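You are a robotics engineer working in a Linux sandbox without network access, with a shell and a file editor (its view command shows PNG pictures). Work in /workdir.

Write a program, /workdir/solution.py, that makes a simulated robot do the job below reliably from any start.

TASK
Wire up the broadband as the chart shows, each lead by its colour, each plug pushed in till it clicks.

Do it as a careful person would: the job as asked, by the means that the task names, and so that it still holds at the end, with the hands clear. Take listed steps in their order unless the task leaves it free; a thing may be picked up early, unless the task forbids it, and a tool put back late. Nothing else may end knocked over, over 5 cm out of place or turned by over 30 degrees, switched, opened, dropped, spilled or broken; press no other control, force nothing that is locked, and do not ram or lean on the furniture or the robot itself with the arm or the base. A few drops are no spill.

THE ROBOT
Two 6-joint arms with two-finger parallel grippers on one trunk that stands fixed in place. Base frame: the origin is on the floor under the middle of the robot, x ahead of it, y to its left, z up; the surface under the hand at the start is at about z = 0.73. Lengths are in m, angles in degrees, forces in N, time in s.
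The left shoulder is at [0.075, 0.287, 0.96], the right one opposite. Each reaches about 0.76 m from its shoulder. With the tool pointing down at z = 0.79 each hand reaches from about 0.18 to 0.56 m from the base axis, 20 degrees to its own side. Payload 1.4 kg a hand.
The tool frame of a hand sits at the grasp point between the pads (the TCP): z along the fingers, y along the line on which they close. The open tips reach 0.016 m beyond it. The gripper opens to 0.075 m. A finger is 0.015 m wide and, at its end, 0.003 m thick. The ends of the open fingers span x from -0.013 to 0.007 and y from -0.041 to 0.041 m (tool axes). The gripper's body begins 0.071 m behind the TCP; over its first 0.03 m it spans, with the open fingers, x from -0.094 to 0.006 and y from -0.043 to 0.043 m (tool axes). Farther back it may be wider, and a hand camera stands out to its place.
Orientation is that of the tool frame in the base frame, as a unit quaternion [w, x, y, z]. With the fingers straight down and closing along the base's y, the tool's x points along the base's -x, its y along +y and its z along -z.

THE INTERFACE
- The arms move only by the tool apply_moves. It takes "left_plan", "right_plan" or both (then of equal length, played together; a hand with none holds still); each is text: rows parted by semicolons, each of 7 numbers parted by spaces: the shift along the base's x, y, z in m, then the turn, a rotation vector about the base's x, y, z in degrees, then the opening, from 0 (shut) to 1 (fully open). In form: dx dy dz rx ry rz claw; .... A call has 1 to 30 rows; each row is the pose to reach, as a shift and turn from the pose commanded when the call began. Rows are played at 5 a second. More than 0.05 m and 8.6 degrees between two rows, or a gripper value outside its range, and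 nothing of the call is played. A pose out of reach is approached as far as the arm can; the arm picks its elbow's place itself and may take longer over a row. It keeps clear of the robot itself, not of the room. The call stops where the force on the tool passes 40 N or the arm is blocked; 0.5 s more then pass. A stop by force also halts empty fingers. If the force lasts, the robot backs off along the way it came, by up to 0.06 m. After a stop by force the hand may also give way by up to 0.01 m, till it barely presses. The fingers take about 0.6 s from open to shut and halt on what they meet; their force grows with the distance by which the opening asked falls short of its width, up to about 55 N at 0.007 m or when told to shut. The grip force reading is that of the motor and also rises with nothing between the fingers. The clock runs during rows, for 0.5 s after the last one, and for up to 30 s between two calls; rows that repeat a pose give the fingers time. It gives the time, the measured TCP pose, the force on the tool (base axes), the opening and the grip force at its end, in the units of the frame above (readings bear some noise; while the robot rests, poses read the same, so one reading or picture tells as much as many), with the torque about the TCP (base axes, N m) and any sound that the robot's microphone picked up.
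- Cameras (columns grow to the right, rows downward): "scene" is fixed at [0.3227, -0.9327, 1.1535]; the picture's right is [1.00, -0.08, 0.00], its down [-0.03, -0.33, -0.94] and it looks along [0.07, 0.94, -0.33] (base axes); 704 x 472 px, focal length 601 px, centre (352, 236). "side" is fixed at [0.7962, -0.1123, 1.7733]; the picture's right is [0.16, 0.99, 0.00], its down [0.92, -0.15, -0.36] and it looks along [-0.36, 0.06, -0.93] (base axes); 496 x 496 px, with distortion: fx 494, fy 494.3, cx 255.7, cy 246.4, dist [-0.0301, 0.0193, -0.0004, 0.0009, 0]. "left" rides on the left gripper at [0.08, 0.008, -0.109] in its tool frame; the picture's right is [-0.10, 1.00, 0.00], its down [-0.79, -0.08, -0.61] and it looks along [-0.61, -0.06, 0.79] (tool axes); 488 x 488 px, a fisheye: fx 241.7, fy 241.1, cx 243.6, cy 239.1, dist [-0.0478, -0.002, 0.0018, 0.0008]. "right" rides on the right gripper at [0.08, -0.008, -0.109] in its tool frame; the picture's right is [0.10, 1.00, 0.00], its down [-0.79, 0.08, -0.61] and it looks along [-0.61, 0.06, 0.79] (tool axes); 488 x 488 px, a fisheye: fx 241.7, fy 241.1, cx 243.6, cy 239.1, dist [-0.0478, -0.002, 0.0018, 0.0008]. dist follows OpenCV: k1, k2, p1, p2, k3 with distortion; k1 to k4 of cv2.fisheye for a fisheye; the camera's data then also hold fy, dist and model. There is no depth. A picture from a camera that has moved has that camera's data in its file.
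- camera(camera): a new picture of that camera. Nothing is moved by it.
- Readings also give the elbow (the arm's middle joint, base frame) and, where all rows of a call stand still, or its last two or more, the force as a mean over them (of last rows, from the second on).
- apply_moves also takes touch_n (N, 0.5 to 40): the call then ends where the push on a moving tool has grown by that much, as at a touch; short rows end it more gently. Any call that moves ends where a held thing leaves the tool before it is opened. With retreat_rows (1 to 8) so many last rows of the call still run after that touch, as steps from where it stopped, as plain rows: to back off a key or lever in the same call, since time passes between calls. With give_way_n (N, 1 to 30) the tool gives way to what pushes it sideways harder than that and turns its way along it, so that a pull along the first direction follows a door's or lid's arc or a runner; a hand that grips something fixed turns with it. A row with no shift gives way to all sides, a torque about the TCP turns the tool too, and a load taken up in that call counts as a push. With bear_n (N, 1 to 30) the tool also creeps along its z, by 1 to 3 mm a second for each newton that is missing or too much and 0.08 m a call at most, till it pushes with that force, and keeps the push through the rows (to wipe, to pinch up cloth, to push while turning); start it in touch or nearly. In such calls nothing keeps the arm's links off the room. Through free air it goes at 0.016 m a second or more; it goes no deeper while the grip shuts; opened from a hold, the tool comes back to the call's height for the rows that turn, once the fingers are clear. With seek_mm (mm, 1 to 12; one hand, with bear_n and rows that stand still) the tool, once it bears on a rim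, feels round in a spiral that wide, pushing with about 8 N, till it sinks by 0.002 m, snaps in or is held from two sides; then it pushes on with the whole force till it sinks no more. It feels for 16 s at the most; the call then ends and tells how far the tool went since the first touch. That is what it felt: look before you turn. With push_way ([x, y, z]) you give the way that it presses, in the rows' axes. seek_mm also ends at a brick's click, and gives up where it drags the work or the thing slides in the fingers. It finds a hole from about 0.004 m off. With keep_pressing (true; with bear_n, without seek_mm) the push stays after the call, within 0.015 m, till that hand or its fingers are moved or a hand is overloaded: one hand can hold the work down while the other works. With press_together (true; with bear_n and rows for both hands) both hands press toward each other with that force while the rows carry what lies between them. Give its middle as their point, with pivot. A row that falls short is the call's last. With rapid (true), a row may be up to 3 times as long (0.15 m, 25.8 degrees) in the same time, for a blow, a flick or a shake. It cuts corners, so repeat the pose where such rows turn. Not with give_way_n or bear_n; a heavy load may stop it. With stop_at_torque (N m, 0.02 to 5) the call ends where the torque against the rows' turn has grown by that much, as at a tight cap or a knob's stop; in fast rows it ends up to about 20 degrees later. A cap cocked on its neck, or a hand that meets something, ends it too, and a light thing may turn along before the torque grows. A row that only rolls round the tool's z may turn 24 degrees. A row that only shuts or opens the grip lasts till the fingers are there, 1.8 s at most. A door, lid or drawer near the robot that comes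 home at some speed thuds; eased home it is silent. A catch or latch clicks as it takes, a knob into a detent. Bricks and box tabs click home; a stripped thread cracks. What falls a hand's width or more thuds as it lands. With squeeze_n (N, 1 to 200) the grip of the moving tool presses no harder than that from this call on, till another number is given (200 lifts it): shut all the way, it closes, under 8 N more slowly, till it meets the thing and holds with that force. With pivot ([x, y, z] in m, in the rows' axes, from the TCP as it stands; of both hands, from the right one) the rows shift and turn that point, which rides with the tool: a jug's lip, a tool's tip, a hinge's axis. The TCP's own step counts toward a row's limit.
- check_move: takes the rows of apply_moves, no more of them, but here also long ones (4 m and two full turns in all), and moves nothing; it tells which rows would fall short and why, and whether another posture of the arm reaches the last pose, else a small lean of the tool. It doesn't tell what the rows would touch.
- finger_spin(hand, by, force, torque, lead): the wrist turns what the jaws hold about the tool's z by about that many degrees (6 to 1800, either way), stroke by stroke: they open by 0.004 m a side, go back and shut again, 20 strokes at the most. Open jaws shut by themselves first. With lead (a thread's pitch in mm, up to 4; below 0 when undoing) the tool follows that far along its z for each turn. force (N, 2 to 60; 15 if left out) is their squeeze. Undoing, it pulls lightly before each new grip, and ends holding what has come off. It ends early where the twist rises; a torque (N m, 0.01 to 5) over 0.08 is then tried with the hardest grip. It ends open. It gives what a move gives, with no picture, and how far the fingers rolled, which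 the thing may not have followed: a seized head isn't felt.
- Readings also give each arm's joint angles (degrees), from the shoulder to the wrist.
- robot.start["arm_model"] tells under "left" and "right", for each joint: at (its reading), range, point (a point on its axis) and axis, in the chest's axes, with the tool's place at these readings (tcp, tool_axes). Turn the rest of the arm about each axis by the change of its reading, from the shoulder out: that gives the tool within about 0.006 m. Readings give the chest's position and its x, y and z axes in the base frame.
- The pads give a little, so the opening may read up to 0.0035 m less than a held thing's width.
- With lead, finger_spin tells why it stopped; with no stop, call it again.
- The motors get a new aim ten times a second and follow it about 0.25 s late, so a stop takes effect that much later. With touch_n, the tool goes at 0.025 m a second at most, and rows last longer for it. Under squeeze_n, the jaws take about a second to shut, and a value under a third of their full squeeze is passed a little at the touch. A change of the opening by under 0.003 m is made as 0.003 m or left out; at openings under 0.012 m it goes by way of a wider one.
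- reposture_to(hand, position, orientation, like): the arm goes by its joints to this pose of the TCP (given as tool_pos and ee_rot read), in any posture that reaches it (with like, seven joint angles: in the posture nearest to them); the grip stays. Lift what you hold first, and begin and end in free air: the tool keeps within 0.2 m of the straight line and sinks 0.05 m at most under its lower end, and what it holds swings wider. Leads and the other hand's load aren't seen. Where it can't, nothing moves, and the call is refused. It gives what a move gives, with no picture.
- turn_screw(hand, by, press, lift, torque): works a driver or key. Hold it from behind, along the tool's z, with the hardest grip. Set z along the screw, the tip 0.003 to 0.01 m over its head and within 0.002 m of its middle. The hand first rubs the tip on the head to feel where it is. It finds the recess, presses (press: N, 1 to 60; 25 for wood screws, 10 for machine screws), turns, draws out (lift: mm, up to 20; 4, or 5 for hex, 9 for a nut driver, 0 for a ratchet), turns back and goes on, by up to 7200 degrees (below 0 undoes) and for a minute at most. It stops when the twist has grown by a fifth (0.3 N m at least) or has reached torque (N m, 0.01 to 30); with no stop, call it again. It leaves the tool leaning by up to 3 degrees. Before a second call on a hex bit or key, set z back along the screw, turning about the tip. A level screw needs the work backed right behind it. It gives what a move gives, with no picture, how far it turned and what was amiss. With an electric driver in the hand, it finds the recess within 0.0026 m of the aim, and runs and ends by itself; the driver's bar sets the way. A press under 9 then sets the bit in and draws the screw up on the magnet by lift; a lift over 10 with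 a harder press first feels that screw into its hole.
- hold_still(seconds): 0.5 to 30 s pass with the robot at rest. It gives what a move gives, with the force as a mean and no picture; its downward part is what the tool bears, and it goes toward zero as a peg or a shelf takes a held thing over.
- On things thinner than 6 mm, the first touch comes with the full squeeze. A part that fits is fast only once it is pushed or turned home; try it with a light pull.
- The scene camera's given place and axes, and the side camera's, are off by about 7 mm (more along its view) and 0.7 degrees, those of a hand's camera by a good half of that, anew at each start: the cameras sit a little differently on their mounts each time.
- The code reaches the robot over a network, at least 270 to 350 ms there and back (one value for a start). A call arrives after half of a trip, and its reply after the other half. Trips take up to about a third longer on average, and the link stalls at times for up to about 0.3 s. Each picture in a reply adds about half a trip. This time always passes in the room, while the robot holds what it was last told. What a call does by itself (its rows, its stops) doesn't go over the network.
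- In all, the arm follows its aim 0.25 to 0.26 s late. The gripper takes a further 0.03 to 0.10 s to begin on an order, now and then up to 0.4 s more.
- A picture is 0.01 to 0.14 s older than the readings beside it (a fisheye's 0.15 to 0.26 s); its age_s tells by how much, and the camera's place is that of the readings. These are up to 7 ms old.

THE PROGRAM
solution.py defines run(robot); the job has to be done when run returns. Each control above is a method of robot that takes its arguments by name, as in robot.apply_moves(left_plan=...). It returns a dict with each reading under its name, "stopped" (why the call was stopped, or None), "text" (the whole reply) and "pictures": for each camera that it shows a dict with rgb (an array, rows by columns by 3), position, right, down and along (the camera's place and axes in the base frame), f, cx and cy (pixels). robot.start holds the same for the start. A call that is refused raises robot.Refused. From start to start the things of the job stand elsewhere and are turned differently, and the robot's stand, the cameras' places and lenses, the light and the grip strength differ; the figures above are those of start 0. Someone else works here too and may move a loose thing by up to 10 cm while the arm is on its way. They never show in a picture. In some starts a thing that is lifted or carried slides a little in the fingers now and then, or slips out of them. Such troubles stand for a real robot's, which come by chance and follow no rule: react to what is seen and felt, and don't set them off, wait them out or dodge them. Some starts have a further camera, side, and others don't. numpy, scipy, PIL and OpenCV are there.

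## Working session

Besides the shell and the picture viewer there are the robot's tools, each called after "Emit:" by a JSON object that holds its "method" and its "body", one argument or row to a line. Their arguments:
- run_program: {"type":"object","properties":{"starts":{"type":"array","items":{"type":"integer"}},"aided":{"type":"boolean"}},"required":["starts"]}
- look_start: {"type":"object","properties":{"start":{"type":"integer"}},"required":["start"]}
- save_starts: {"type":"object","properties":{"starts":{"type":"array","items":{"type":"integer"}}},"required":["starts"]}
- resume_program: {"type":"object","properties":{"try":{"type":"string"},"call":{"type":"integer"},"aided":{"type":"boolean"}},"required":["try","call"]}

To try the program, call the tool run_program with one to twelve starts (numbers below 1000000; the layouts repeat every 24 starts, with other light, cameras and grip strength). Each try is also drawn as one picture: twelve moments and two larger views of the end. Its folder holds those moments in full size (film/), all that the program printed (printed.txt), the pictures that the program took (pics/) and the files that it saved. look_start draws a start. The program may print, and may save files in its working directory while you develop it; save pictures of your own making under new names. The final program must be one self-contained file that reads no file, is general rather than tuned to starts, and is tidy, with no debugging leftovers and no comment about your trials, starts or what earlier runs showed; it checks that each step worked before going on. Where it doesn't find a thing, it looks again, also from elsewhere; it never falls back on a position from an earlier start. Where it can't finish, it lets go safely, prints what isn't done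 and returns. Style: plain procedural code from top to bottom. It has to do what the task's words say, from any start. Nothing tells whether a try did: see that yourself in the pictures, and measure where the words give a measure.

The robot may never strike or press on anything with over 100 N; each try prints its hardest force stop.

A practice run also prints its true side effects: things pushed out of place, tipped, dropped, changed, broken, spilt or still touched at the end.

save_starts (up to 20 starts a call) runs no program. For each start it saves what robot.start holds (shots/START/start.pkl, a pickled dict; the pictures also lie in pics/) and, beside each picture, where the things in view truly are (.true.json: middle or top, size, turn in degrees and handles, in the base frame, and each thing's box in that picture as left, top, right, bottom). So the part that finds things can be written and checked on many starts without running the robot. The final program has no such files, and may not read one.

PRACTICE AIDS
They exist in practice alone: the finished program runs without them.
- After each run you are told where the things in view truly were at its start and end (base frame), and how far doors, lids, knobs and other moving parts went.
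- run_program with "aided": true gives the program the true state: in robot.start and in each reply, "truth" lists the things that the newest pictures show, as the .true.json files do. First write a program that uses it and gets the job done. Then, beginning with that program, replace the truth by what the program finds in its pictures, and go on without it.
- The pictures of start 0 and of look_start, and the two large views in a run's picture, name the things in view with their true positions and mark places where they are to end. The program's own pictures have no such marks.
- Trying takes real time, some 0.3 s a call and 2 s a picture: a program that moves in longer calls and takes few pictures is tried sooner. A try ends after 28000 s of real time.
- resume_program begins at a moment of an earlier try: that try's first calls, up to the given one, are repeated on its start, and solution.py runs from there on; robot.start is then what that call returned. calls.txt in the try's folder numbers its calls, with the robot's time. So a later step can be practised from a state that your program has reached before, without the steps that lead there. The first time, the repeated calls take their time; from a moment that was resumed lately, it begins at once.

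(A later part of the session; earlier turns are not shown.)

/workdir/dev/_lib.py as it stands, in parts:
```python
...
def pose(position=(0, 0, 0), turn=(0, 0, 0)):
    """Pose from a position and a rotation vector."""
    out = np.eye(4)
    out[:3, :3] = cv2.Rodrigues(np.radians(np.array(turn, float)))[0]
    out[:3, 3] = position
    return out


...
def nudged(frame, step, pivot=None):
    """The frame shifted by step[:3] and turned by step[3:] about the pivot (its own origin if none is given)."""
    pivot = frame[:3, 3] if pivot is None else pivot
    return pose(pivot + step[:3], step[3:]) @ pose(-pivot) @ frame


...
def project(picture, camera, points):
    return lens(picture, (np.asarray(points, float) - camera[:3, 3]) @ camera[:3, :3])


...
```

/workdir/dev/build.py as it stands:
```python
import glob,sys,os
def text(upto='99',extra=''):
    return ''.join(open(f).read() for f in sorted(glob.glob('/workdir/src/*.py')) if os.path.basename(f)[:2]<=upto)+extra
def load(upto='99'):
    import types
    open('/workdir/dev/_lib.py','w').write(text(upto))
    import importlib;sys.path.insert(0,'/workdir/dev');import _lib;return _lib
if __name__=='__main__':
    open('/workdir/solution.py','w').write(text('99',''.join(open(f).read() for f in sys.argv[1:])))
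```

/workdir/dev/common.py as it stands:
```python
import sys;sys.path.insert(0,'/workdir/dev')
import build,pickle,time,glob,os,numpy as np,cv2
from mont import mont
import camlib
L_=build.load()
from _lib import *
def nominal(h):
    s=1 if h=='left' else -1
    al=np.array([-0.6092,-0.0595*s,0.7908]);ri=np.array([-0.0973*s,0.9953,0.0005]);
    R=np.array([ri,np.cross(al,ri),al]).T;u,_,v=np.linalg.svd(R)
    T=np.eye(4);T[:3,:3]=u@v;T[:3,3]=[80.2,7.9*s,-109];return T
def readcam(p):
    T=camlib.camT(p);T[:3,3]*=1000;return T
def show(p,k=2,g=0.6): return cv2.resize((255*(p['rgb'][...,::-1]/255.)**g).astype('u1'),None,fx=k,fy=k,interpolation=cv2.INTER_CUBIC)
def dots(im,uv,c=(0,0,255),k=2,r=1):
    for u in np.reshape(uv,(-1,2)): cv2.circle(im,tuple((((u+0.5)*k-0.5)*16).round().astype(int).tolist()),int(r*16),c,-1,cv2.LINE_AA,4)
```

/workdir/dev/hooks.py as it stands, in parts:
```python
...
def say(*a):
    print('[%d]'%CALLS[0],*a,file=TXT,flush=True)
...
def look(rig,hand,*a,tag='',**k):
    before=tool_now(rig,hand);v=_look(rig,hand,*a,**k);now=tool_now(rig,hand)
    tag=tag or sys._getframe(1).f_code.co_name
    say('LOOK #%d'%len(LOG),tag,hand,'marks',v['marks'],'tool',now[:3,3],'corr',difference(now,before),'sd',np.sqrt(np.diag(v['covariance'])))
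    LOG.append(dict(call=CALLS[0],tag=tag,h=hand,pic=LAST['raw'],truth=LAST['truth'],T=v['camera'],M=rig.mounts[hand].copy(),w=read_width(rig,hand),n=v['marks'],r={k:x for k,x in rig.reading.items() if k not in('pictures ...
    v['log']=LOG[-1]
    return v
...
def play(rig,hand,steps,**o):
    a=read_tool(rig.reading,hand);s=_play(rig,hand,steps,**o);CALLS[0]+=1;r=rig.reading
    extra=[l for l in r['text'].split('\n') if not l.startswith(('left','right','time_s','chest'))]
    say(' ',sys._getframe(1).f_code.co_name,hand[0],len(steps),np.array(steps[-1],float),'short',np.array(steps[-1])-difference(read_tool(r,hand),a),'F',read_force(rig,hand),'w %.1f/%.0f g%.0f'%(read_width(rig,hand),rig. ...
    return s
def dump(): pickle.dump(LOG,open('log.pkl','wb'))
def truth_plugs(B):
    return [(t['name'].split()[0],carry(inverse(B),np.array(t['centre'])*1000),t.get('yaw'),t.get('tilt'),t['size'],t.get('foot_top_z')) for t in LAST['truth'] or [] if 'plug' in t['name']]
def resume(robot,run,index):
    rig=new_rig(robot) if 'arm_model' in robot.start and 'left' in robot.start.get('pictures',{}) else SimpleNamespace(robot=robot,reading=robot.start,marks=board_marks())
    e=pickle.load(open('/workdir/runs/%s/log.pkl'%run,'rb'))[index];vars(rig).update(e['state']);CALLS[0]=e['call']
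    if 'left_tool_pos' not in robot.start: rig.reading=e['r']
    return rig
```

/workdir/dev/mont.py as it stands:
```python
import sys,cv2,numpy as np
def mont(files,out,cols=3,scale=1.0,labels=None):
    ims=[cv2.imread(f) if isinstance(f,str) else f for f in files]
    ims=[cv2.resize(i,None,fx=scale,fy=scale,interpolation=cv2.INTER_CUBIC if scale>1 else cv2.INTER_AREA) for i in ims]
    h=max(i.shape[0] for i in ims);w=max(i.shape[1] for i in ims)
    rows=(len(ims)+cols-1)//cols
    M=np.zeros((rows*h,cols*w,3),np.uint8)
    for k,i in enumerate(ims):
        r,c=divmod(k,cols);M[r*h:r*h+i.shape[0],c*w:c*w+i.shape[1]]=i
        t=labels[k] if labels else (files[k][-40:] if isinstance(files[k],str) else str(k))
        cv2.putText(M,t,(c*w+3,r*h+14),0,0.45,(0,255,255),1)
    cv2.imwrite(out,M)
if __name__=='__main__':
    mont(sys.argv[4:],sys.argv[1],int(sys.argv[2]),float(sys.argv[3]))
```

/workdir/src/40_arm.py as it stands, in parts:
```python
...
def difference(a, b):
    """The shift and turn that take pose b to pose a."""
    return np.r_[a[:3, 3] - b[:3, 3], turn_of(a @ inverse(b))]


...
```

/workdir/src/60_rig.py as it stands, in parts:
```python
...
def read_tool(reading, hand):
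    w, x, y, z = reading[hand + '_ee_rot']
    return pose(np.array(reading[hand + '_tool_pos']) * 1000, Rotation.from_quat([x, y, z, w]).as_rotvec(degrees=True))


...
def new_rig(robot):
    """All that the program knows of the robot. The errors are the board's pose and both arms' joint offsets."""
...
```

```bash
cd /workdir; cut -c1-260 runs/007_start1/log.txt | grep -v '^left\|^right\|^chest'
```

```text
[1]   shift r 6 [  26.7    26.5  -133.2    -0.23    0.11   -0.  ] short [-0.2  -0.7  -2.   -0.46  0.34  0.  ] F [-0.5  0.1  0. ] w 74.9/75 g0  
[2]   set_grip r 2 [0. 0. 0. 0. 0. 0.] short [ 0.   0.   0.1 -0.   0.  -0. ] F [ 0.   0.  -0.2] w 74.9/75 g0  
[4]   shift r 2 [-0.2  -0.7  -1.9  -0.46  0.34 -0.  ] short [ 0.8   0.3   1.4   0.34 -0.46  0.11] F [0.1 1.  0.4] w 44.9/45 g0  
[5]   set_grip r 2 [0. 0. 0. 0. 0. 0.] short [ 0.  0.  0. -0. -0. -0.] F [-0.2 -0.5  0.5] w 44.9/45 g0  
[7]   shift r 2 [ 0.8   0.3   1.4   0.34 -0.46  0.11] short [-0.5   0.2   0.5   0.11 -0.   -0.  ] F [ 0.9 -0.2 -0.7] w 14.8/15 g0  
[8]   set_grip r 2 [0. 0. 0. 0. 0. 0.] short [0.  0.1 0.  0.  0.  0. ] F [ 1.  -0.1 -0.8] w 14.8/15 g0  
[10]   shift r 7 [ 84.5   40.3   50.5    0.11 -30.     0.03] short [ 1.6   0.9   1.5  -0.   -0.45  0.  ] F [ 0.6 -0.2  0.1] w 74.9/75 g0  
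[11] True [-10.25 -33.09   0.13  -0.59  -0.    -0.    -0.    -0.    -0.    -0.     0.62   0.15   0.24   2.02  -1.39  -0.43] [  75.11   -5.81 -108.66]
[12]   shift r 9 [ -64.35 -199.44   35.82   -1.58    2.51   -2.28] short [-1.05 -0.04  1.42 -0.22  0.4  -0.26] F [-1.   0.9 -0.7] w 74.9/75 g0  
[13]   shift l 8 [  66.    123.5  -133.     -0.69   -0.46    0.11] short [ 0.2   1.2  -2.2  -0.    0.12 -0.34] F [-0.7 -0.1  0.2] w 74.9/75 g0  
[14]   set_grip l 2 [0. 0. 0. 0. 0. 0.] short [-0.2 -0.1  0.7 -0.   0.  -0. ] F [-0.5 -0.3  0.8] w 74.9/75 g0  
[16]   shift l 2 [ 0.    1.1  -1.5   0.    0.11 -0.34] short [-0.3   0.7   0.3  -0.    0.34  0.11] F [-0.2 -0.6  0.8] w 44.9/45 g0  
[17]   set_grip l 2 [0. 0. 0. 0. 0. 0.] short [ 0.  0.  0. -0.  0.  0.] F [ 0.9 -0.3 -0.2] w 44.9/45 g0  
[19]   shift l 2 [-0.3   0.7   0.3  -0.    0.34  0.11] short [ 0.4  -0.4   0.7  -0.11 -0.11 -0.  ] F [-0.3  0.6 -0.4] w 14.8/15 g0  
[20]   set_grip l 2 [0. 0. 0. 0. 0. 0.] short [ 0.  0.  0. -0. -0.  0.] F [-0.9  0.4 -0.2] w 14.8/15 g0  
[22]   shift l 7 [ 85.4  -40.4   50.7   -0.11 -30.11  -0.03] short [-0.1  -1.7   3.    0.   -1.04  0.23] F [ 0.   0.7 -0.7] w 74.9/75 g0  
[23] True [  1.08 -55.87   0.35  -2.95   1.16  -0.33  -0.13  -3.64  -0.33  -0.62  -2.22   0.24   0.1    1.96  -1.56  -0.89] [  76.89    7.53 -110.03]
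[24]   shift l 5 [-36.53 102.54  26.87   1.02   4.97  -0.83] short [-3.33  0.74 -2.73 -0.1   0.97 -0.18] F [ 0.7 -1.  -0.7] w 74.9/75 g0  
[25] LOOK #0 run left marks 18 tool [-174.78  298.54  203.32] corr [ 1.99 -0.79  0.32  0.05  0.14 -0.08] sd [0.68 0.45 0.73 0.06 0.16 0.08]
[25] [(np.float32(0.8806371), array([-113.18,  370.21,    6.5 ])), (np.float32(0.87251204), array([-129.52,  275.86,    6.5 ])), (np.float32(0.87251204), array([-129.52,  275.86,    6.5 ]))]
[26]   shift l 7 [  56.81   67.29 -142.55   -2.42   -5.88   -9.05] short [ 4.51  1.19 -1.85 -0.16 -0.46  0.08] F [-1.1  0.1  0.5] w 40.2/40 g0  
[27]   shift l 2 [ 4.51  1.19 -1.85 -0.2  -0.45  0.08] short [ 1.11  0.19  1.85 -0.12 -0.23 -0.15] F [-1.9 -1.3  0.5] w 40.2/40 g0  
[28]   shift l 2 [ 1.11  0.19  1.85 -0.12 -0.23 -0.15] short [-1.09 -1.01  1.35  0.18  0.47  0.27] F [-2.5 -0.7 -0.4] w 40.2/40 g0  
[29]   shift l 2 [-1.09 -1.01  1.35  0.18  0.47  0.27] short [-0.09 -0.21  0.85  0.07 -0.25  0.03] F [0.5 1.  0.1] w 40.2/40 g0  
[30]   shift l 2 [-0.09 -0.21  0.85  0.07 -0.25  0.02] short [-0.29 -0.21  0.75  0.19 -0.12  0.06] F [ 1.2 -0.3 -0.7] w 40.2/40 g0  
[31] LOOK #1 approach left marks 8 tool [-117.7   370.03   62.82] corr [ 0.36 -1.25  1.01 -0.21  0.66  0.38] sd [1.18 0.45 0.65 0.07 0.24 0.19]
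[31] plug 0.9171213 [-113.71  370.2     6.5 ] -9.999999999999995
[31]    truth ('red', array([-112.4,  370. ,    6. ]), -99.0, 90, [0.015, 0.013, 0.051], [0.73, 0.743])
[32]   shift l 4 [ -1.34   1.03 -31.44   0.28  -0.79  -1.33] short [-0.44  0.73 -3.94  0.04  0.33 -0.12] F [-0.1 -0.8  1. ] w 40.2/40 g0  
[33]   shift l 2 [-0.44  0.73 -3.94  0.04  0.33 -0.12] short [-1.24 -0.47 -0.14  0.06  0.47 -0.11] F [ 0.8 -0.1  0.8] w 40.2/40 g0  
[34]   shift l 2 [-1.24 -0.47 -0.14  0.06  0.47 -0.11] short [ 0.06  0.13  0.66 -0.14 -0.23  0.32] F [ 0.8  0.6 -1.2] w 40.2/40 g0  
[35]   shift l 2 [ 0.06  0.13  0.66 -0.14 -0.23  0.33] short [ 0.06  0.03  0.56 -0.05 -0.24 -0.  ] F [1.  0.  0.5] w 40.2/40 g0  
[36] LOOK #2 approach left marks 6 tool [-119.49  370.51   27.85] corr [-0.56 -0.58 -3.14 -0.28 -1.21  0.06] sd [1.46 0.47 0.6  0.07 0.24 0.25]
[36] plug 0.83442414 [-119.46  371.36    6.5 ] -9.999999999999991
[36]    truth ('red', array([-112.4,  370. ,    6. ]), -99.0, 90, [0.015, 0.013, 0.051], [0.73, 0.743])
[37]   shift l 2 [-5.32  1.79 -9.97  0.24  0.96 -0.08] short [-0.42  0.39 -1.17  0.05  0.14 -0.11] F [-0.5  0.3  2.7] w 40.2/40 g0  
[38]   shift l 2 [-0.42  0.39 -1.17  0.05  0.14 -0.11] short [-0.02 -0.11 -0.37  0.06  0.25 -0.11] F [ 0.2 -0.3 -0.7] w 40.2/40 g0  
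[39] LOOK #3 approach left marks 5 tool [-125.38  372.56   18.72] corr [-0.73  0.17  0.7   0.12  0.17  0.07] sd [1.72 0.76 1.13 0.08 0.42 0.28]
[39] plug 0.83971363 [-119.96  371.8     6.5 ] -9.999999999999988
[39]    truth ('red', array([-112.4,  370. ,    6. ]), -99.0, 90, [0.015, 0.013, 0.051], [0.73, 0.743])
[40]   set_grip l 2 [0. 0. 0. 0. 0. 0.] short [ 0.3  -0.4   0.1  -0.02 -0.22  0.01] F [-0.4 -0.1  0.1] w 14.0/0 g50  
[41] LOOK #4 shut left marks 5 tool [-126.8   373.58   18.86] corr [-1.14  0.61  0.3  -0.02  0.01  0.02] sd [1.91 1.06 1.14 0.1  0.43 0.28]
[41]    truth ('red', array([-112.4,  371. ,    7. ]), -100.0, 90, [0.015, 0.013, 0.051], [0.73, 0.743])
[42]   shift l 5 [ 0.34  0.01 45.01  0.    0.   -0.  ] short [ 1.94 -0.19  3.61  0.09 -0.48 -0.08] F [ 2.5 -0.7 -2.9] w 14.0/0 g50  
[43] LOOK #5 lifted left marks 6 tool [-126.65  371.88   61.91] corr [ 2.01 -1.89  1.77  0.15  0.85 -0.29] sd [0.88 0.67 0.7  0.08 0.25 0.17]
[43]    held [-119.12  369.55   49.37] [ -0.07   1.33 -10.22]
[43]    truth ('red', array([-114.4,  371. ,   48. ]), -100.0, 90, [0.015, 0.013, 0.051], [0.771, 0.784])
[44]   shift l 4 [ 64.58 -49.71  -4.44   1.31  -1.43  10.17] short [-1.02  0.29 -3.04 -0.14  0.29  0.22] F [-1.9  0.3  1.3] w 14.0/0 g50  
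[45]   shift l 2 [-1.02  0.29 -3.04 -0.17  0.27  0.22] short [-1.62  0.09 -1.14 -0.17  0.27  0.22] F [-0.5  0.7  1.4] w 14.0/0 g49  
[46]   shift l 2 [-1.62  0.09 -1.14 -0.17  0.27  0.22] short [ 0.08 -0.01 -0.04  0.03 -0.2  -0.08] F [-1.   0.6  0.7] w 14.0/0 g50  
[47] LOOK #6 before left marks 8 tool [-61.62 322.12  58.15] corr [-0.18  1.18 -0.22 -0.07  0.07 -0.03] sd [0.48 0.31 0.33 0.06 0.17 0.13]
[47]    held [-53.57 321.19  45.75] [-0.1   0.27  0.05]
[47]    truth ('red', array([-49.4, 323. ,  44. ]), -90.0, 91, [0.015, 0.013, 0.051], [0.767, 0.781])
[48]   shift l 2 [20.23 -1.6  -0.02  0.09 -0.27 -0.05] short [ 1.83  0.1   2.28  0.26  0.07 -0.24] F [-1.8  0.4  0.6] w 14.0/0 g50  
[49]   shift l 2 [ 1.83  0.1   2.28  0.26  0.07 -0.24] short [ 0.13  0.2  -0.02  0.26  0.07 -0.24] F [-2.  -0.6 -0.7] w 14.0/0 g50  
[50] LOOK #7 before left marks 9 tool [-41.8  319.27  57.77] corr [-0.3  -1.49 -0.62  0.09  0.02 -0.2 ] sd [0.4  0.27 0.27 0.06 0.16 0.12]
[50]    held [-33.68 318.31  45.42] [-0.18 -0.05  0.03]
[50]    truth ('red', array([-30.4, 320. ,  44. ]), -90.0, 91, [0.015, 0.013, 0.051], [0.767, 0.781])
[51]   shift l 2 [ 5.44  1.53  0.55  0.17  0.04 -0.04] short [-0.56  0.63 -1.35 -0.35 -0.18  0.53] F [ 0.6 -1.  -0.3] w 14.0/0 g50  
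[52]   shift l 2 [-0.56  0.63 -1.35 -0.35 -0.18  0.53] short [-0.46  0.73 -0.45 -0.08  0.41  0.01] F [-5.5 -0.8  2.6] w 14.0/0 g50  
[53]   shift l 2 [-0.46  0.73 -0.45 -0.08  0.41  0.01] short [-0.56  0.63 -0.95  0.28  0.07 -0.01] F [-0.7  0.2  1.3] w 14.0/0 g50  
[54]   shift l 2 [-0.56  0.63 -0.95  0.28  0.07 -0.01] short [-0.86  0.23 -1.15  0.28  0.04 -0.01] F [ 1.2 -2.   1.3] w 14.0/0 g50  
[55]   shift l 2 [-0.86  0.23 -1.15  0.28  0.04 -0.01] short [-0.76  0.33 -0.85  0.28  0.07 -0.01] F [ 0.  -0.9  2.2] w 14.0/0 g50  
[56] LOOK #8 before left marks 10 tool [-35.54 319.84  59.41] corr [ 0.08 -0.78  0.15 -0.07 -0.05 -0.09] sd [0.39 0.26 0.27 0.06 0.16 0.11]
[56]    held [-27.41 318.84  47.07] [-0.34 -0.13 -0.1 ]
[56]    truth ('red', array([-23.4, 320. ,  45. ]), -90.0, 91, [0.015, 0.013, 0.051], [0.768, 0.782])
[57]   shift l 6 [ 8.14  0.93 -1.06  0.34  0.12  0.08] short [ 7.74  1.33 -1.86 -0.01 -0.38  0.45] F [0.8 0.  0.1] w 14.0/0 g50 {'touch_n': 8} ["stopped in row 3 (left hand): the force on the tool changed by as much as was asked; the commanded pose now lies on
[58] LOOK #9 touch left marks 10 tool [-35.29 319.93  59.87] corr [-0.21  0.5  -0.22 -0.07  0.06  0.09] sd [0.39 0.26 0.26 0.06 0.15 0.12]
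[58]    held [-27.28 318.95  47.45] [-0.05  0.44 -0.37]
[58]    truth ('red', array([-23.4, 320. ,  46. ]), -90.0, 91, [0.015, 0.013, 0.051], [0.769, 0.783])
[59]   run l 8 [0. 0. 0. 0. 0. 0.] short [-4.7   0.1  -2.1  -0.31 -2.72  0.14] F [-7.6 -0.4  5.1] w 14.0/0 g50 {'bear_n': 8, 'push_way': [1, 0, 0]} 
[59] time_s: 75.9
[60] LOOK #10 bear left marks 11 tool [-30.6  319.62  61.64] corr [-0.27 -0.25  0.28  0.06  0.24 -0.08] sd [0.38 0.24 0.27 0.06 0.17 0.11]
[60]    held [-23.25 318.69  48.82] [ 0.3   3.41 -0.59]
[60]    truth ('red', array([-19.4, 320. ,  47. ]), -90.0, 88, [0.015, 0.013, 0.051], [0.769, 0.784])
[61]   run l 8 [0. 0. 0. 0. 0. 0.] short [-2.4  -0.2  -2.5   0.42 -4.48 -0.04] F [-14.6   1.2  10.3] w 14.0/0 g51 {'bear_n': 15, 'push_way': [1, 0, 0]} 
[61] time_s: 79.1
[62] LOOK #11 bear left marks 11 tool [-28.83 319.74  62.85] corr [-0.94 -0.19 -0.32  0.06 -0.04  0.11] sd [0.35 0.24 0.26 0.06 0.15 0.1 ]
[62]    held [-22.49 318.73  49.5 ] [-0.1   7.84 -0.52]
[62]    truth ('red', array([-19.4, 320. ,  48. ]), -90.0, 86, [0.015, 0.013, 0.051], [0.769, 0.786])
[63]   run l 8 [0. 0. 0. 0. 0. 0.] short [-3.1   0.2  -1.8  -0.46 -7.89  0.01] F [-19.2   0.8  14. ] w 14.0/0 g50 {'bear_n': 25, 'push_way': [1, 0, 0]} 
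[63] time_s: 82.2
[64] LOOK #12 bear left marks 14 tool [-26.57 319.66  62.79] corr [-1.28  0.06 -0.13  0.03  0.21 -0.11] sd [0.34 0.22 0.26 0.07 0.16 0.09]
[64]    held [-22.18 318.74  48.67] [ 0.3  15.94 -0.63]
[64]    truth ('red', array([-19.4, 320. ,  48. ]), -90.0, 86, [0.015, 0.013, 0.051], [0.769, 0.786])
[65]   set_grip l 2 [0. 0. 0. 0. 0. 0.] short [-6.4   4.2   0.9   0.75  1.49  0.58] F [-18.4  -0.6  14.5] w 30.0/30 g0  
[66] LOOK #13 open left marks 15 tool [-20.11 314.68  62.26] corr [ 0.07 -0.78 -0.06  0.01 -0.11 -0.07] sd [0.32 0.15 0.22 0.06 0.16 0.09]
[66]    held [-15.33 313.53  48.29] [-0.3  14.32 -1.39]
[66]    truth ('red', array([-19.4, 320. ,  47. ]), -90.0, 88, [0.015, 0.013, 0.051], [0.769, 0.784])
[67]   shift l 3 [-29.57   0.35  40.34   0.02  -0.    -0.  ] short [-34.97  -1.25  24.74  -0.12   7.11  -0.5 ] F [ 1.7 -2.3 -1.2] w 30.0/30 g0  
[68] LOOK #14 away left marks 15 tool [-13.55 316.6   78.29] corr [ 1.66  0.21 -1.07 -0.15 -0.05  0.01] sd [0.33 0.15 0.22 0.06 0.15 0.09]
[68]    truth ('red', array([-19.4, 320. ,  47. ]), -90.0, 88, [0.015, 0.013, 0.051], [0.769, 0.784])
```

```bash
cd /workdir; cat > dev/views.py <<'E'
from common import *
def crop(e,k=3,half=(110,90),g=0.7):
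    p=e['pic'];c=project(p,e['M'],[[0,0,5]])[0]
    A=np.array([[-k,0,k*(half[0]+c[0])],[0,-k,k*(half[1]+c[1])]])
    return cv2.warpAffine((255*(p['rgb'][...,::-1]/255.)**g).astype('u1'),A,(2*k*half[0],2*k*half[1]),flags=cv2.INTER_CUBIC),A
if __name__=='__main__':
    L=pickle.load(open('/workdir/runs/%s/log.pkl'%sys.argv[1],'rb'));I=eval(sys.argv[2])
    if len(sys.argv)>3: mont([cv2.rotate(show(L[i]['pic'],1.2,0.7),cv2.ROTATE_180) for i in I],'/workdir/view/a.png',3,1,['%d %s'%(i,L[i]['tag']) for i in I])
    else: mont([crop(L[i],3,(75,70))[0] for i in I],'/workdir/view/a.png',4,1,['%d %s'%(i,L[i]['tag']) for i in I])
E
python dev/views.py 007_start1 "range(1,13)"
```

```text
(no output)
```

View /workdir/view/a.png

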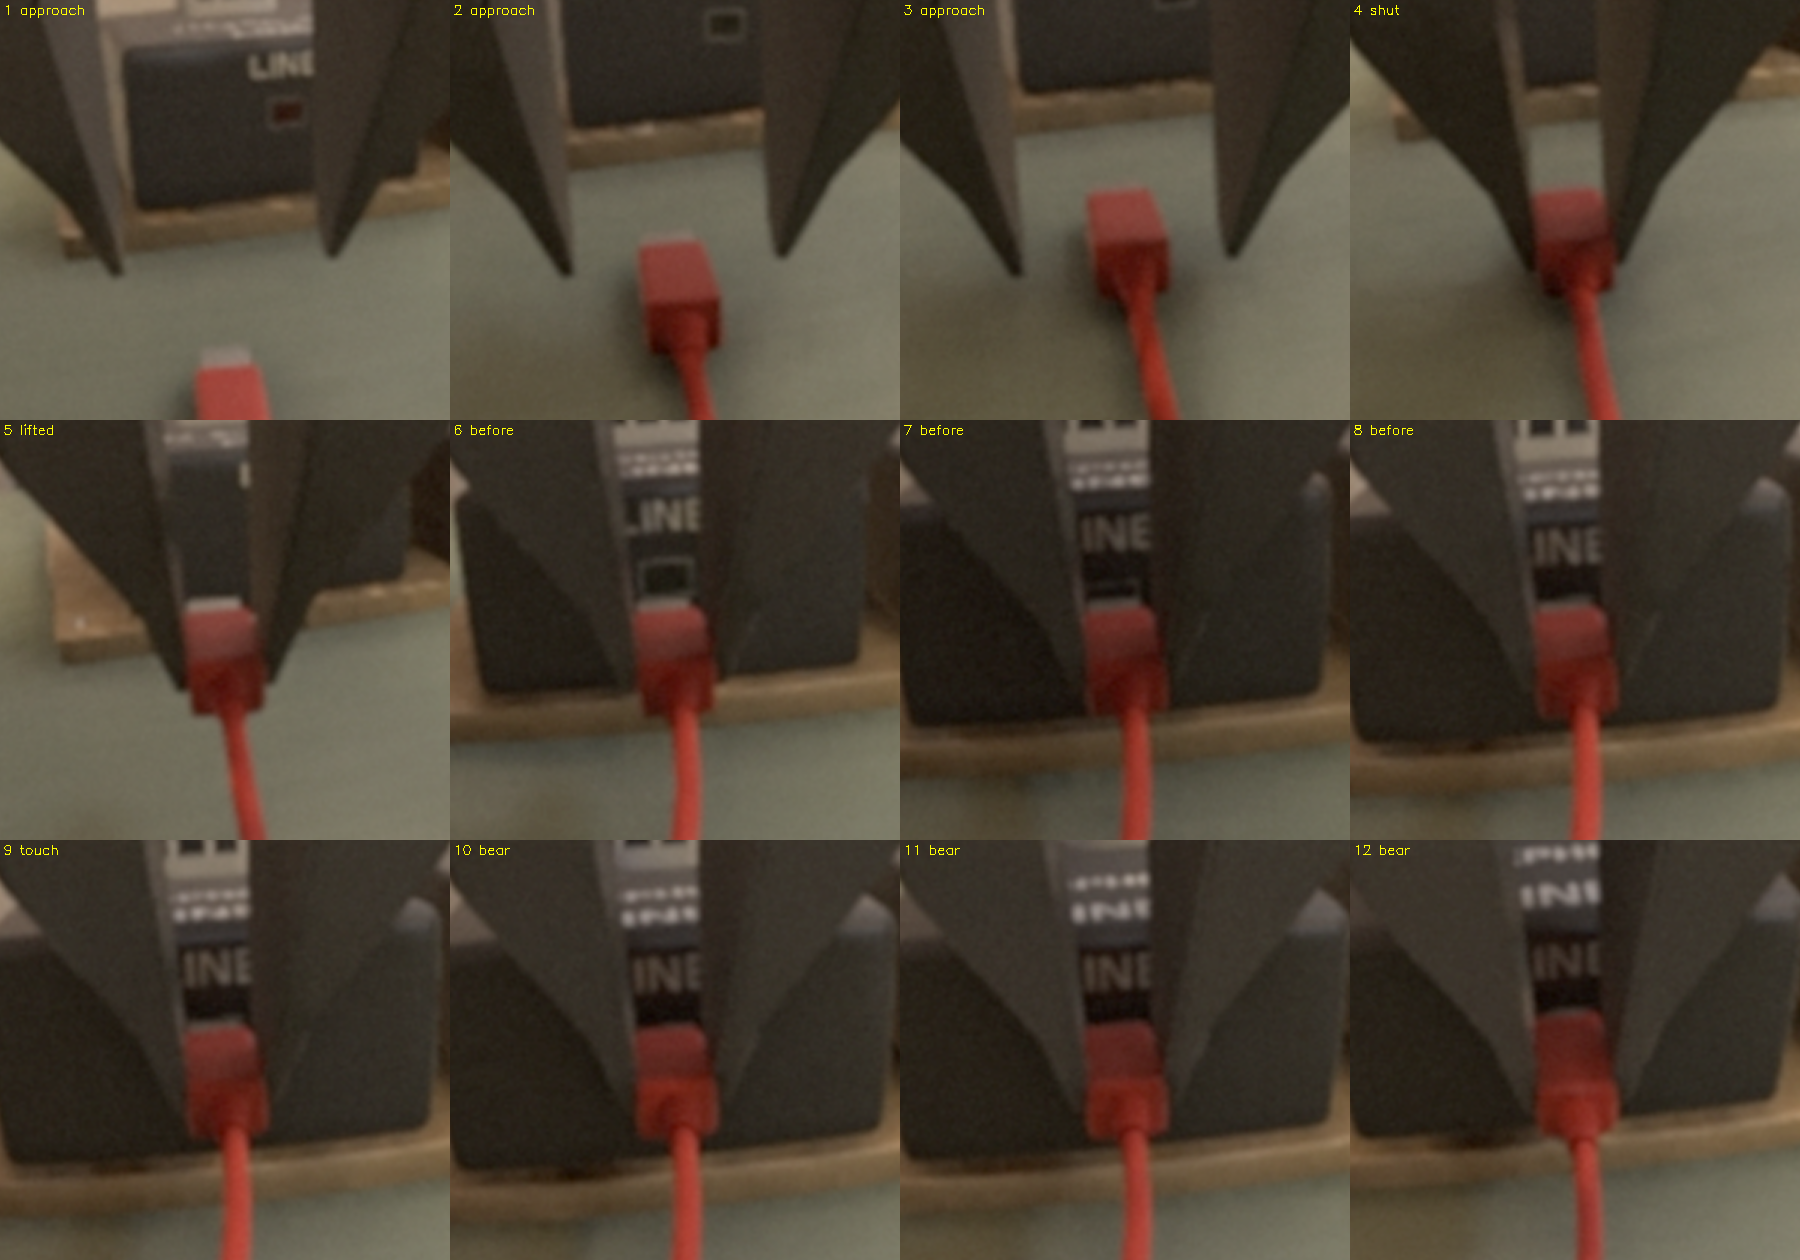

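```bash
cd /workdir; grep -n "stopped in" runs/007_start1/log.txt | cut -c150-700; sed -n '/^\[63\] time_s/,/^chest axes/p' runs/007_start1/log.txt; tail -15 runs/007_start1/calls.txt | cut -c1-250; ls runs/007_start1 runs/007_start1/film; python dev/views.py 007_start1 "[2,3,5,7,13,14]" full
```

```text
topped in row 3 (left hand): the force on the tool changed by as much as was asked; the commanded pose now lies on the row's line, as far along as the tool got"]
[63] time_s: 82.2
left_tool_pos: [0.5368, 0.2437, 0.7872]
left_ee_rot: [0.138, 0.014, 0.99, 0.005]
left_contact_force: [-19.2, 0.8, 14.0]
left_mean force: [-22.75, 1.48, 13.95]
left_torque: [-0.21, -0.59, 0.09]
left_grip_width: 0.014
left_grip_force: 50.1
left_joint angles: [7.0, 50.7, 0.0, 75.6, 38.0, 92.2, 5.2]
left_elbow: [0.2829, 0.273, 1.1271]
right_tool_pos: [0.356, -0.3804, 0.9344]
right_ee_rot: [0.238, 0.014, 0.971, -0.017]
right_contact_force: [0.4, 0.3, 0.3]
right_mean force: [0.04, -0.06, 0.14]
right_torque: [0.01, -0.01, -0.02]
right_grip_width: 0.0749
right_grip_force: 0.1
right_joint angles: [-16.1, -6.8, 0.0, 123.0, 36.7, 84.8, -13.2]
right_elbow: [0.0492, -0.2971, 1.2222]
left joints allow a turn about the tool's z of: [120.0, -110.0]
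chest position: [-0.0007, -0.0002, 0.9599]
chest axes: [[1.0, 0.0, 0.0007], [0.0, 1.0, 0.0001], [-0.0007, -0.0001, 1.0]]
54 69.4 s apply_moves
55 70.7 s apply_moves
56 71.0 s camera
57 72.8 s apply_moves
58 73.2 s camera
59 75.9 s apply_moves
60 76.3 s camera
61 79.1 s apply_moves
62 79.5 s camera
63 82.2 s apply_moves
64 82.7 s camera
65 84.5 s apply_moves
66 84.8 s camera
67 86.7 s apply_moves
68 87.0 s camera
runs/007_start1:
calls.txt
film
film.png
log.pkl
log.txt
pics
printed.txt
solution.py

runs/007_start1/film:
00_0s.png
01_6s.png
02_19s.png
03_25s.png
04_33s.png
05_39s.png
06_51s.png
07_58s.png
08_64s.png
09_69s.png
10_82s.png
11_87s.png
```

View /workdir/view/a.png

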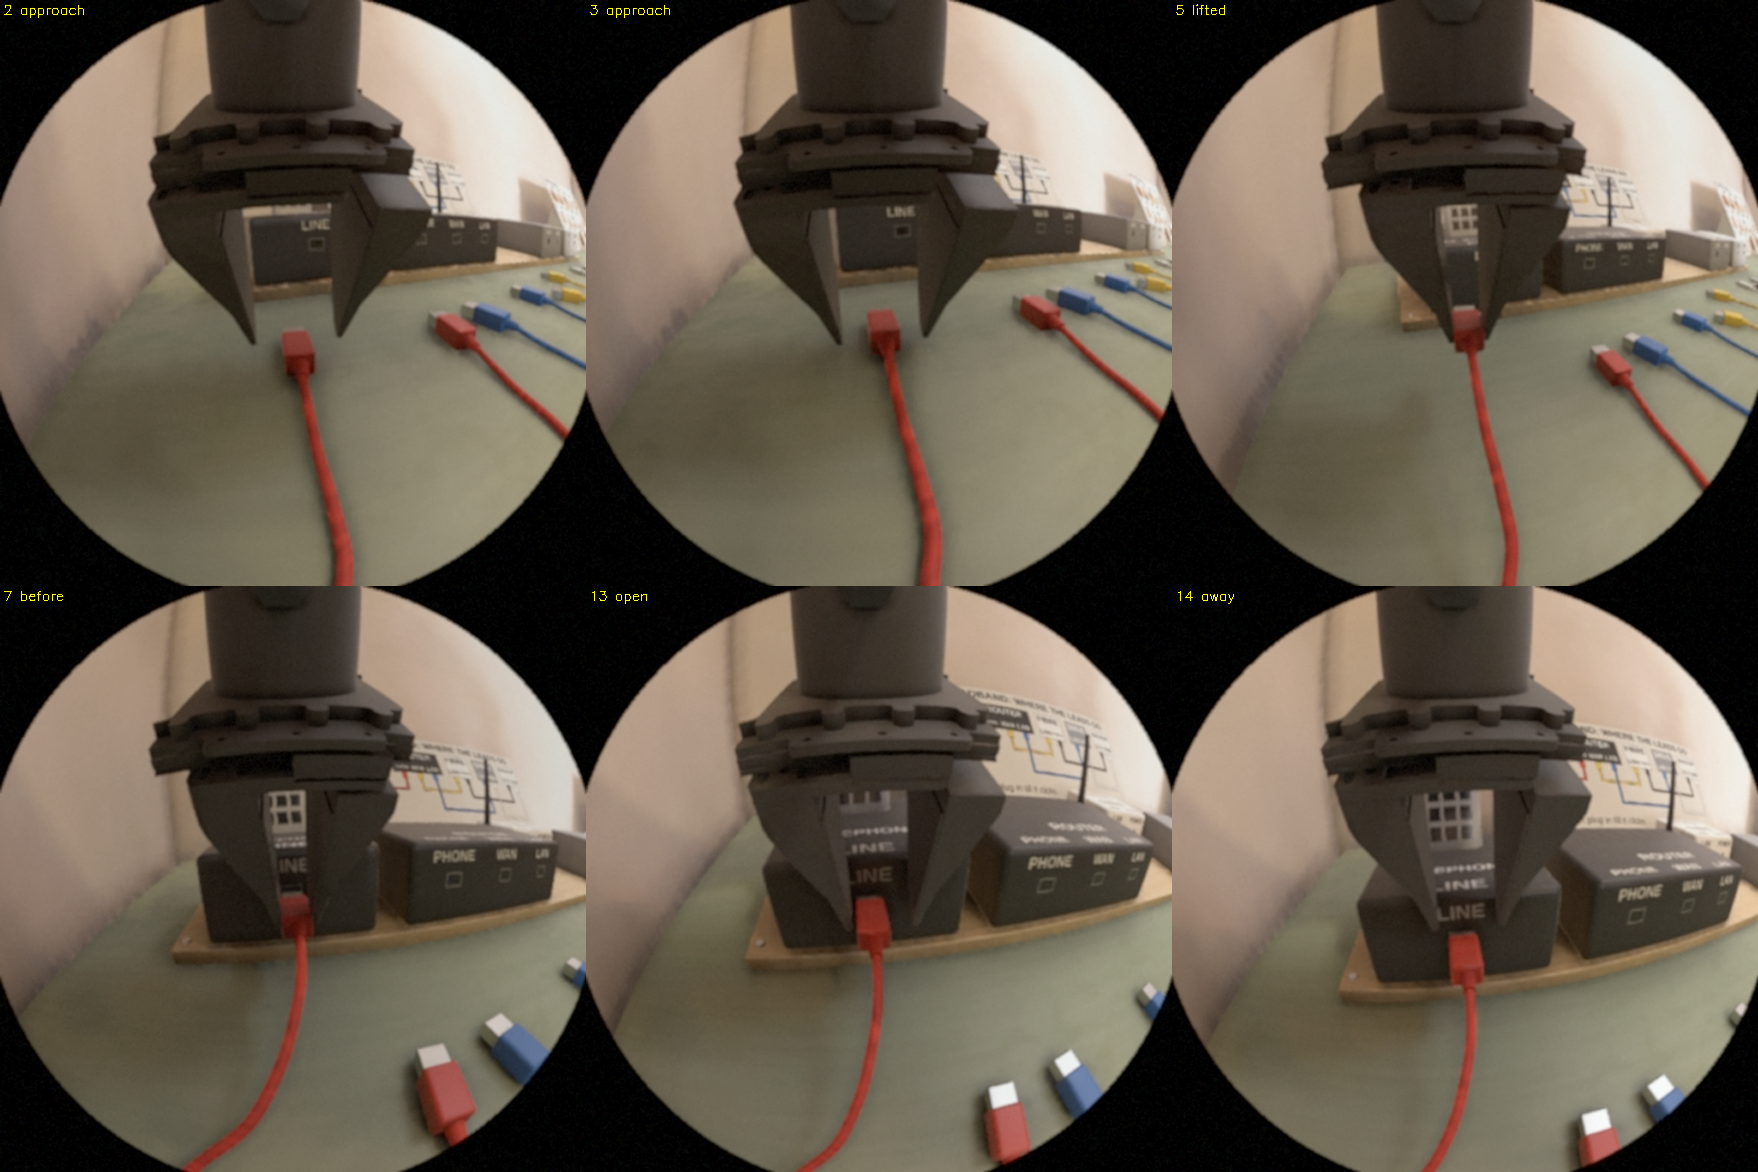

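View /workdir/runs/007_start1/film.png

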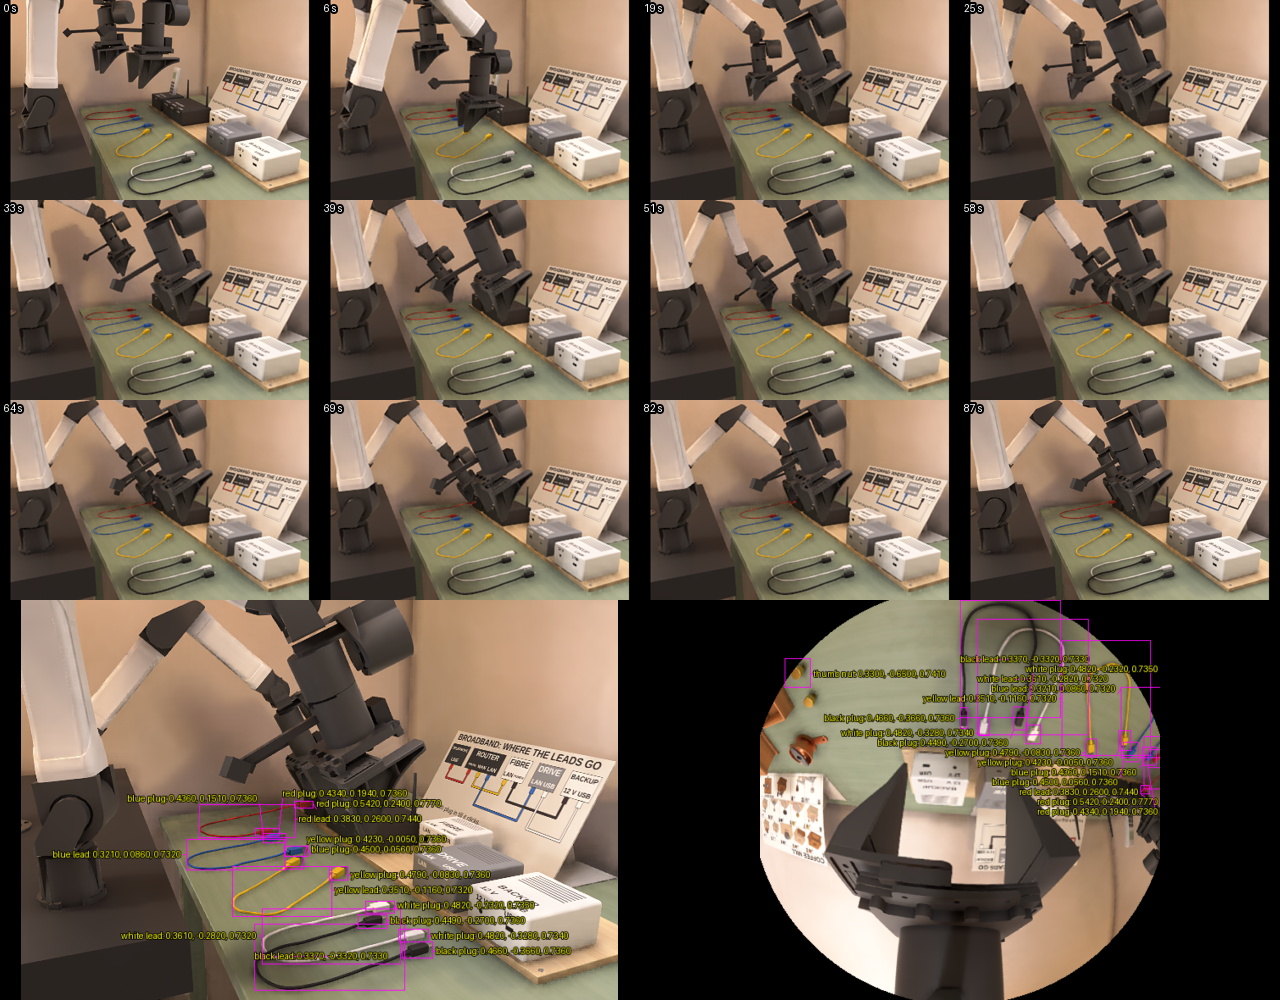

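```bash
cd /workdir; cat > dev/e2.py <<'E'
TB=pose((561.4,-80,730))
def tell(colour,near):
    t=[x for x in truth_plugs(TB) if x[0]==colour]
    if t: say('   truth',min(t,key=lambda x:np.linalg.norm(x[1]-near))[1:4])
def run(robot):
    rig=resume(robot,'007_start1',8);h='left';R=[]
    try:
        cmd=read_tool(rig.reading,h);base=cmd.copy()
        def to(s):
            nonlocal cmd
            goal=nudged(base,np.array(s,float));st=difference(goal,cmd)
            play(rig,h,[st*k for k in(0.33,0.67,1,1,1,1)]);cmd=goal
            R.append((cmd,rig.reading));say('     meanF',rig.reading.get('left_mean force'),rig.reading['left_torque'],difference(read_tool(rig.reading,h),base))
        for s in [(4,0,0,0,0,0),(8,0,1,0,-1,0),(12,0,2,0,-2,0),(16,0,3,0,-3,0),(16,6,3,0,-3,0),(16,-6,3,0,-3,0),(16,0,9,0,-3,0),(16,0,-3,0,-3,0),(16,0,3,3,-3,0),(16,0,3,-3,-3,0),(16,0,3,0,-3,3),(16,0,3,0,-3,-3),(16,0,3,0,-3,0)]:
            to(s)
        look(rig,h);tell('red',[0,320,46])
        for x in (22,28,34,40,46):
            to((x,0,(x-4)/4*1.5,0,-(x-4)/4,0));look(rig,h);tell('red',[0,320,46])
    except Exception: say(traceback.format_exc())
    pickle.dump((R,rig.models),open('R.pkl','wb'));dump()
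E
python dev/build.py dev/hooks.py dev/e2.py
```

```text
(no output)
```

Emit:
{"method": "resume_program", "body": {
  "try": "runs/007_start1",
  "call": 56,
  "aided": true
}}

```text
start 1: the program crashed; ended at 71 s after 0 calls; force stops 0; side effects: net red lead a is still touched; picture: runs/008_start1/film.png
truly, at the start (base frame, m): yellow lead middle [0.351, -0.116, 0.732]; yellow plug middle [0.423, -0.005, 0.736], turned -54.0 degrees; yellow plug middle [0.479, -0.083, 0.736], turned -54.0 degrees; blue lead middle [0.321, 0.086, 0.732]; blue plug middle [0.436, 0.151, 0.736], turned -82.0 degrees; blue plug middle [0.45, 0.056, 0.736], turned -82.0 degrees; black lead middle [0.337, -0.332, 0.733]; black plug middle [0.449, -0.27, 0.736], turned -85.0 degrees; black plug middle [0.466, -0.366, 0.736], turned -85.0 degrees; red lead middle [0.32, 0.262, 0.732]; red plug middle [0.449, 0.29, 0.736], turned -99.0 degrees; red plug middle [0.433, 0.195, 0.736], turned -99.0 degrees; white lead middle [0.361, -0.282, 0.732]; white plug middle [0.482, -0.232, 0.735], turned -89.0 degrees; white plug middle [0.482, -0.328, 0.734], turned -89.0 degrees
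truly, at the end (base frame, m): yellow lead middle [0.351, -0.116, 0.732]; yellow plug middle [0.423, -0.005, 0.736], turned -54.0 degrees; yellow plug middle [0.479, -0.083, 0.736], turned -54.0 degrees; blue lead middle [0.321, 0.086, 0.732]; blue plug middle [0.436, 0.151, 0.736], turned -82.0 degrees; blue plug middle [0.45, 0.056, 0.736], turned -82.0 degrees; black lead middle [0.337, -0.332, 0.733]; black plug middle [0.449, -0.27, 0.736], turned -85.0 degrees; black plug middle [0.466, -0.366, 0.736], turned -85.0 degrees; red lead middle [0.379, 0.258, 0.743]; red plug middle [0.538, 0.24, 0.775], turned -90.0 degrees; red plug middle [0.433, 0.194, 0.736], turned -95.0 degrees; white lead middle [0.361, -0.282, 0.732]; white plug middle [0.482, -0.232, 0.735], turned -89.0 degrees; white plug middle [0.482, -0.328, 0.734], turned -89.0 degrees; thumb nut middle [0.33, -0.65, 0.741], turned -90.0 degrees
Traceback (most recent call last):
  File "solution.py", line 816, in run
    rig=resume(robot,'007_start1',8);h='left';R=[]
  File "solution.py", line 807, in resume
    rig=new_rig(robot) if 'arm_model' in robot.start and 'left' in robot.start.get('pictures',{}) else SimpleNamespace(robot=robot,reading=robot.start,marks=board_marks())
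        ~~~~~~~^^^^^^^
  File "solution.py", line 662, in new_rig
    mounts={hand: inverse(read_tool(start, hand)) @ read_camera(start['pictures'][hand]) for hand in SIDE},
                                                                ~~~~~~~~~~~~~~~~~^^^^^^
KeyError: 'right'
```

```bash
cd /workdir; python - <<'E'
s=open('dev/hooks.py').read()
s=s.replace("rig=new_rig(robot) if 'arm_model' in robot.start and 'left' in robot.start.get('pictures',{}) else SimpleNamespace","rig=SimpleNamespace")
open('dev/hooks.py','w').write(s)
E
python dev/build.py dev/hooks.py dev/e2.py
```

```text
(no output)
```

Emit:
{"method": "resume_program", "body": {
  "try": "runs/007_start1",
  "call": 56,
  "aided": true
}}

```text
start 1: the program ran to its end; ended at 112 s after 24 calls; force stops 0; side effects: net red lead a is still touched; picture: runs/009_start1/film.png
truly, at the start (base frame, m): yellow lead middle [0.351, -0.116, 0.732]; yellow plug middle [0.423, -0.005, 0.736], turned -54.0 degrees; yellow plug middle [0.479, -0.083, 0.736], turned -54.0 degrees; blue lead middle [0.321, 0.086, 0.732]; blue plug middle [0.436, 0.151, 0.736], turned -82.0 degrees; blue plug middle [0.45, 0.056, 0.736], turned -82.0 degrees; black lead middle [0.337, -0.332, 0.733]; black plug middle [0.449, -0.27, 0.736], turned -85.0 degrees; black plug middle [0.466, -0.366, 0.736], turned -85.0 degrees; red lead middle [0.32, 0.262, 0.732]; red plug middle [0.449, 0.29, 0.736], turned -99.0 degrees; red plug middle [0.433, 0.195, 0.736], turned -99.0 degrees; white lead middle [0.361, -0.282, 0.732]; white plug middle [0.482, -0.232, 0.735], turned -89.0 degrees; white plug middle [0.482, -0.328, 0.734], turned -89.0 degrees
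truly, at the end (base frame, m): yellow lead middle [0.351, -0.116, 0.732]; yellow plug middle [0.423, -0.005, 0.736], turned -54.0 degrees; yellow plug middle [0.479, -0.083, 0.736], turned -54.0 degrees; blue lead middle [0.321, 0.086, 0.732]; blue plug middle [0.436, 0.151, 0.736], turned -82.0 degrees; blue plug middle [0.45, 0.056, 0.736], turned -82.0 degrees; black lead middle [0.337, -0.332, 0.733]; black plug middle [0.449, -0.27, 0.736], turned -85.0 degrees; black plug middle [0.466, -0.366, 0.736], turned -85.0 degrees; red lead middle [0.383, 0.259, 0.742]; red plug middle [0.542, 0.24, 0.775], turned -90.0 degrees; red plug middle [0.434, 0.194, 0.736], turned -95.0 degrees; white lead middle [0.361, -0.282, 0.732]; white plug middle [0.482, -0.232, 0.735], turned -89.0 degrees; white plug middle [0.482, -0.328, 0.734], turned -89.0 degrees; thumb nut middle [0.33, -0.65, 0.741], turned -90.0 degrees
```

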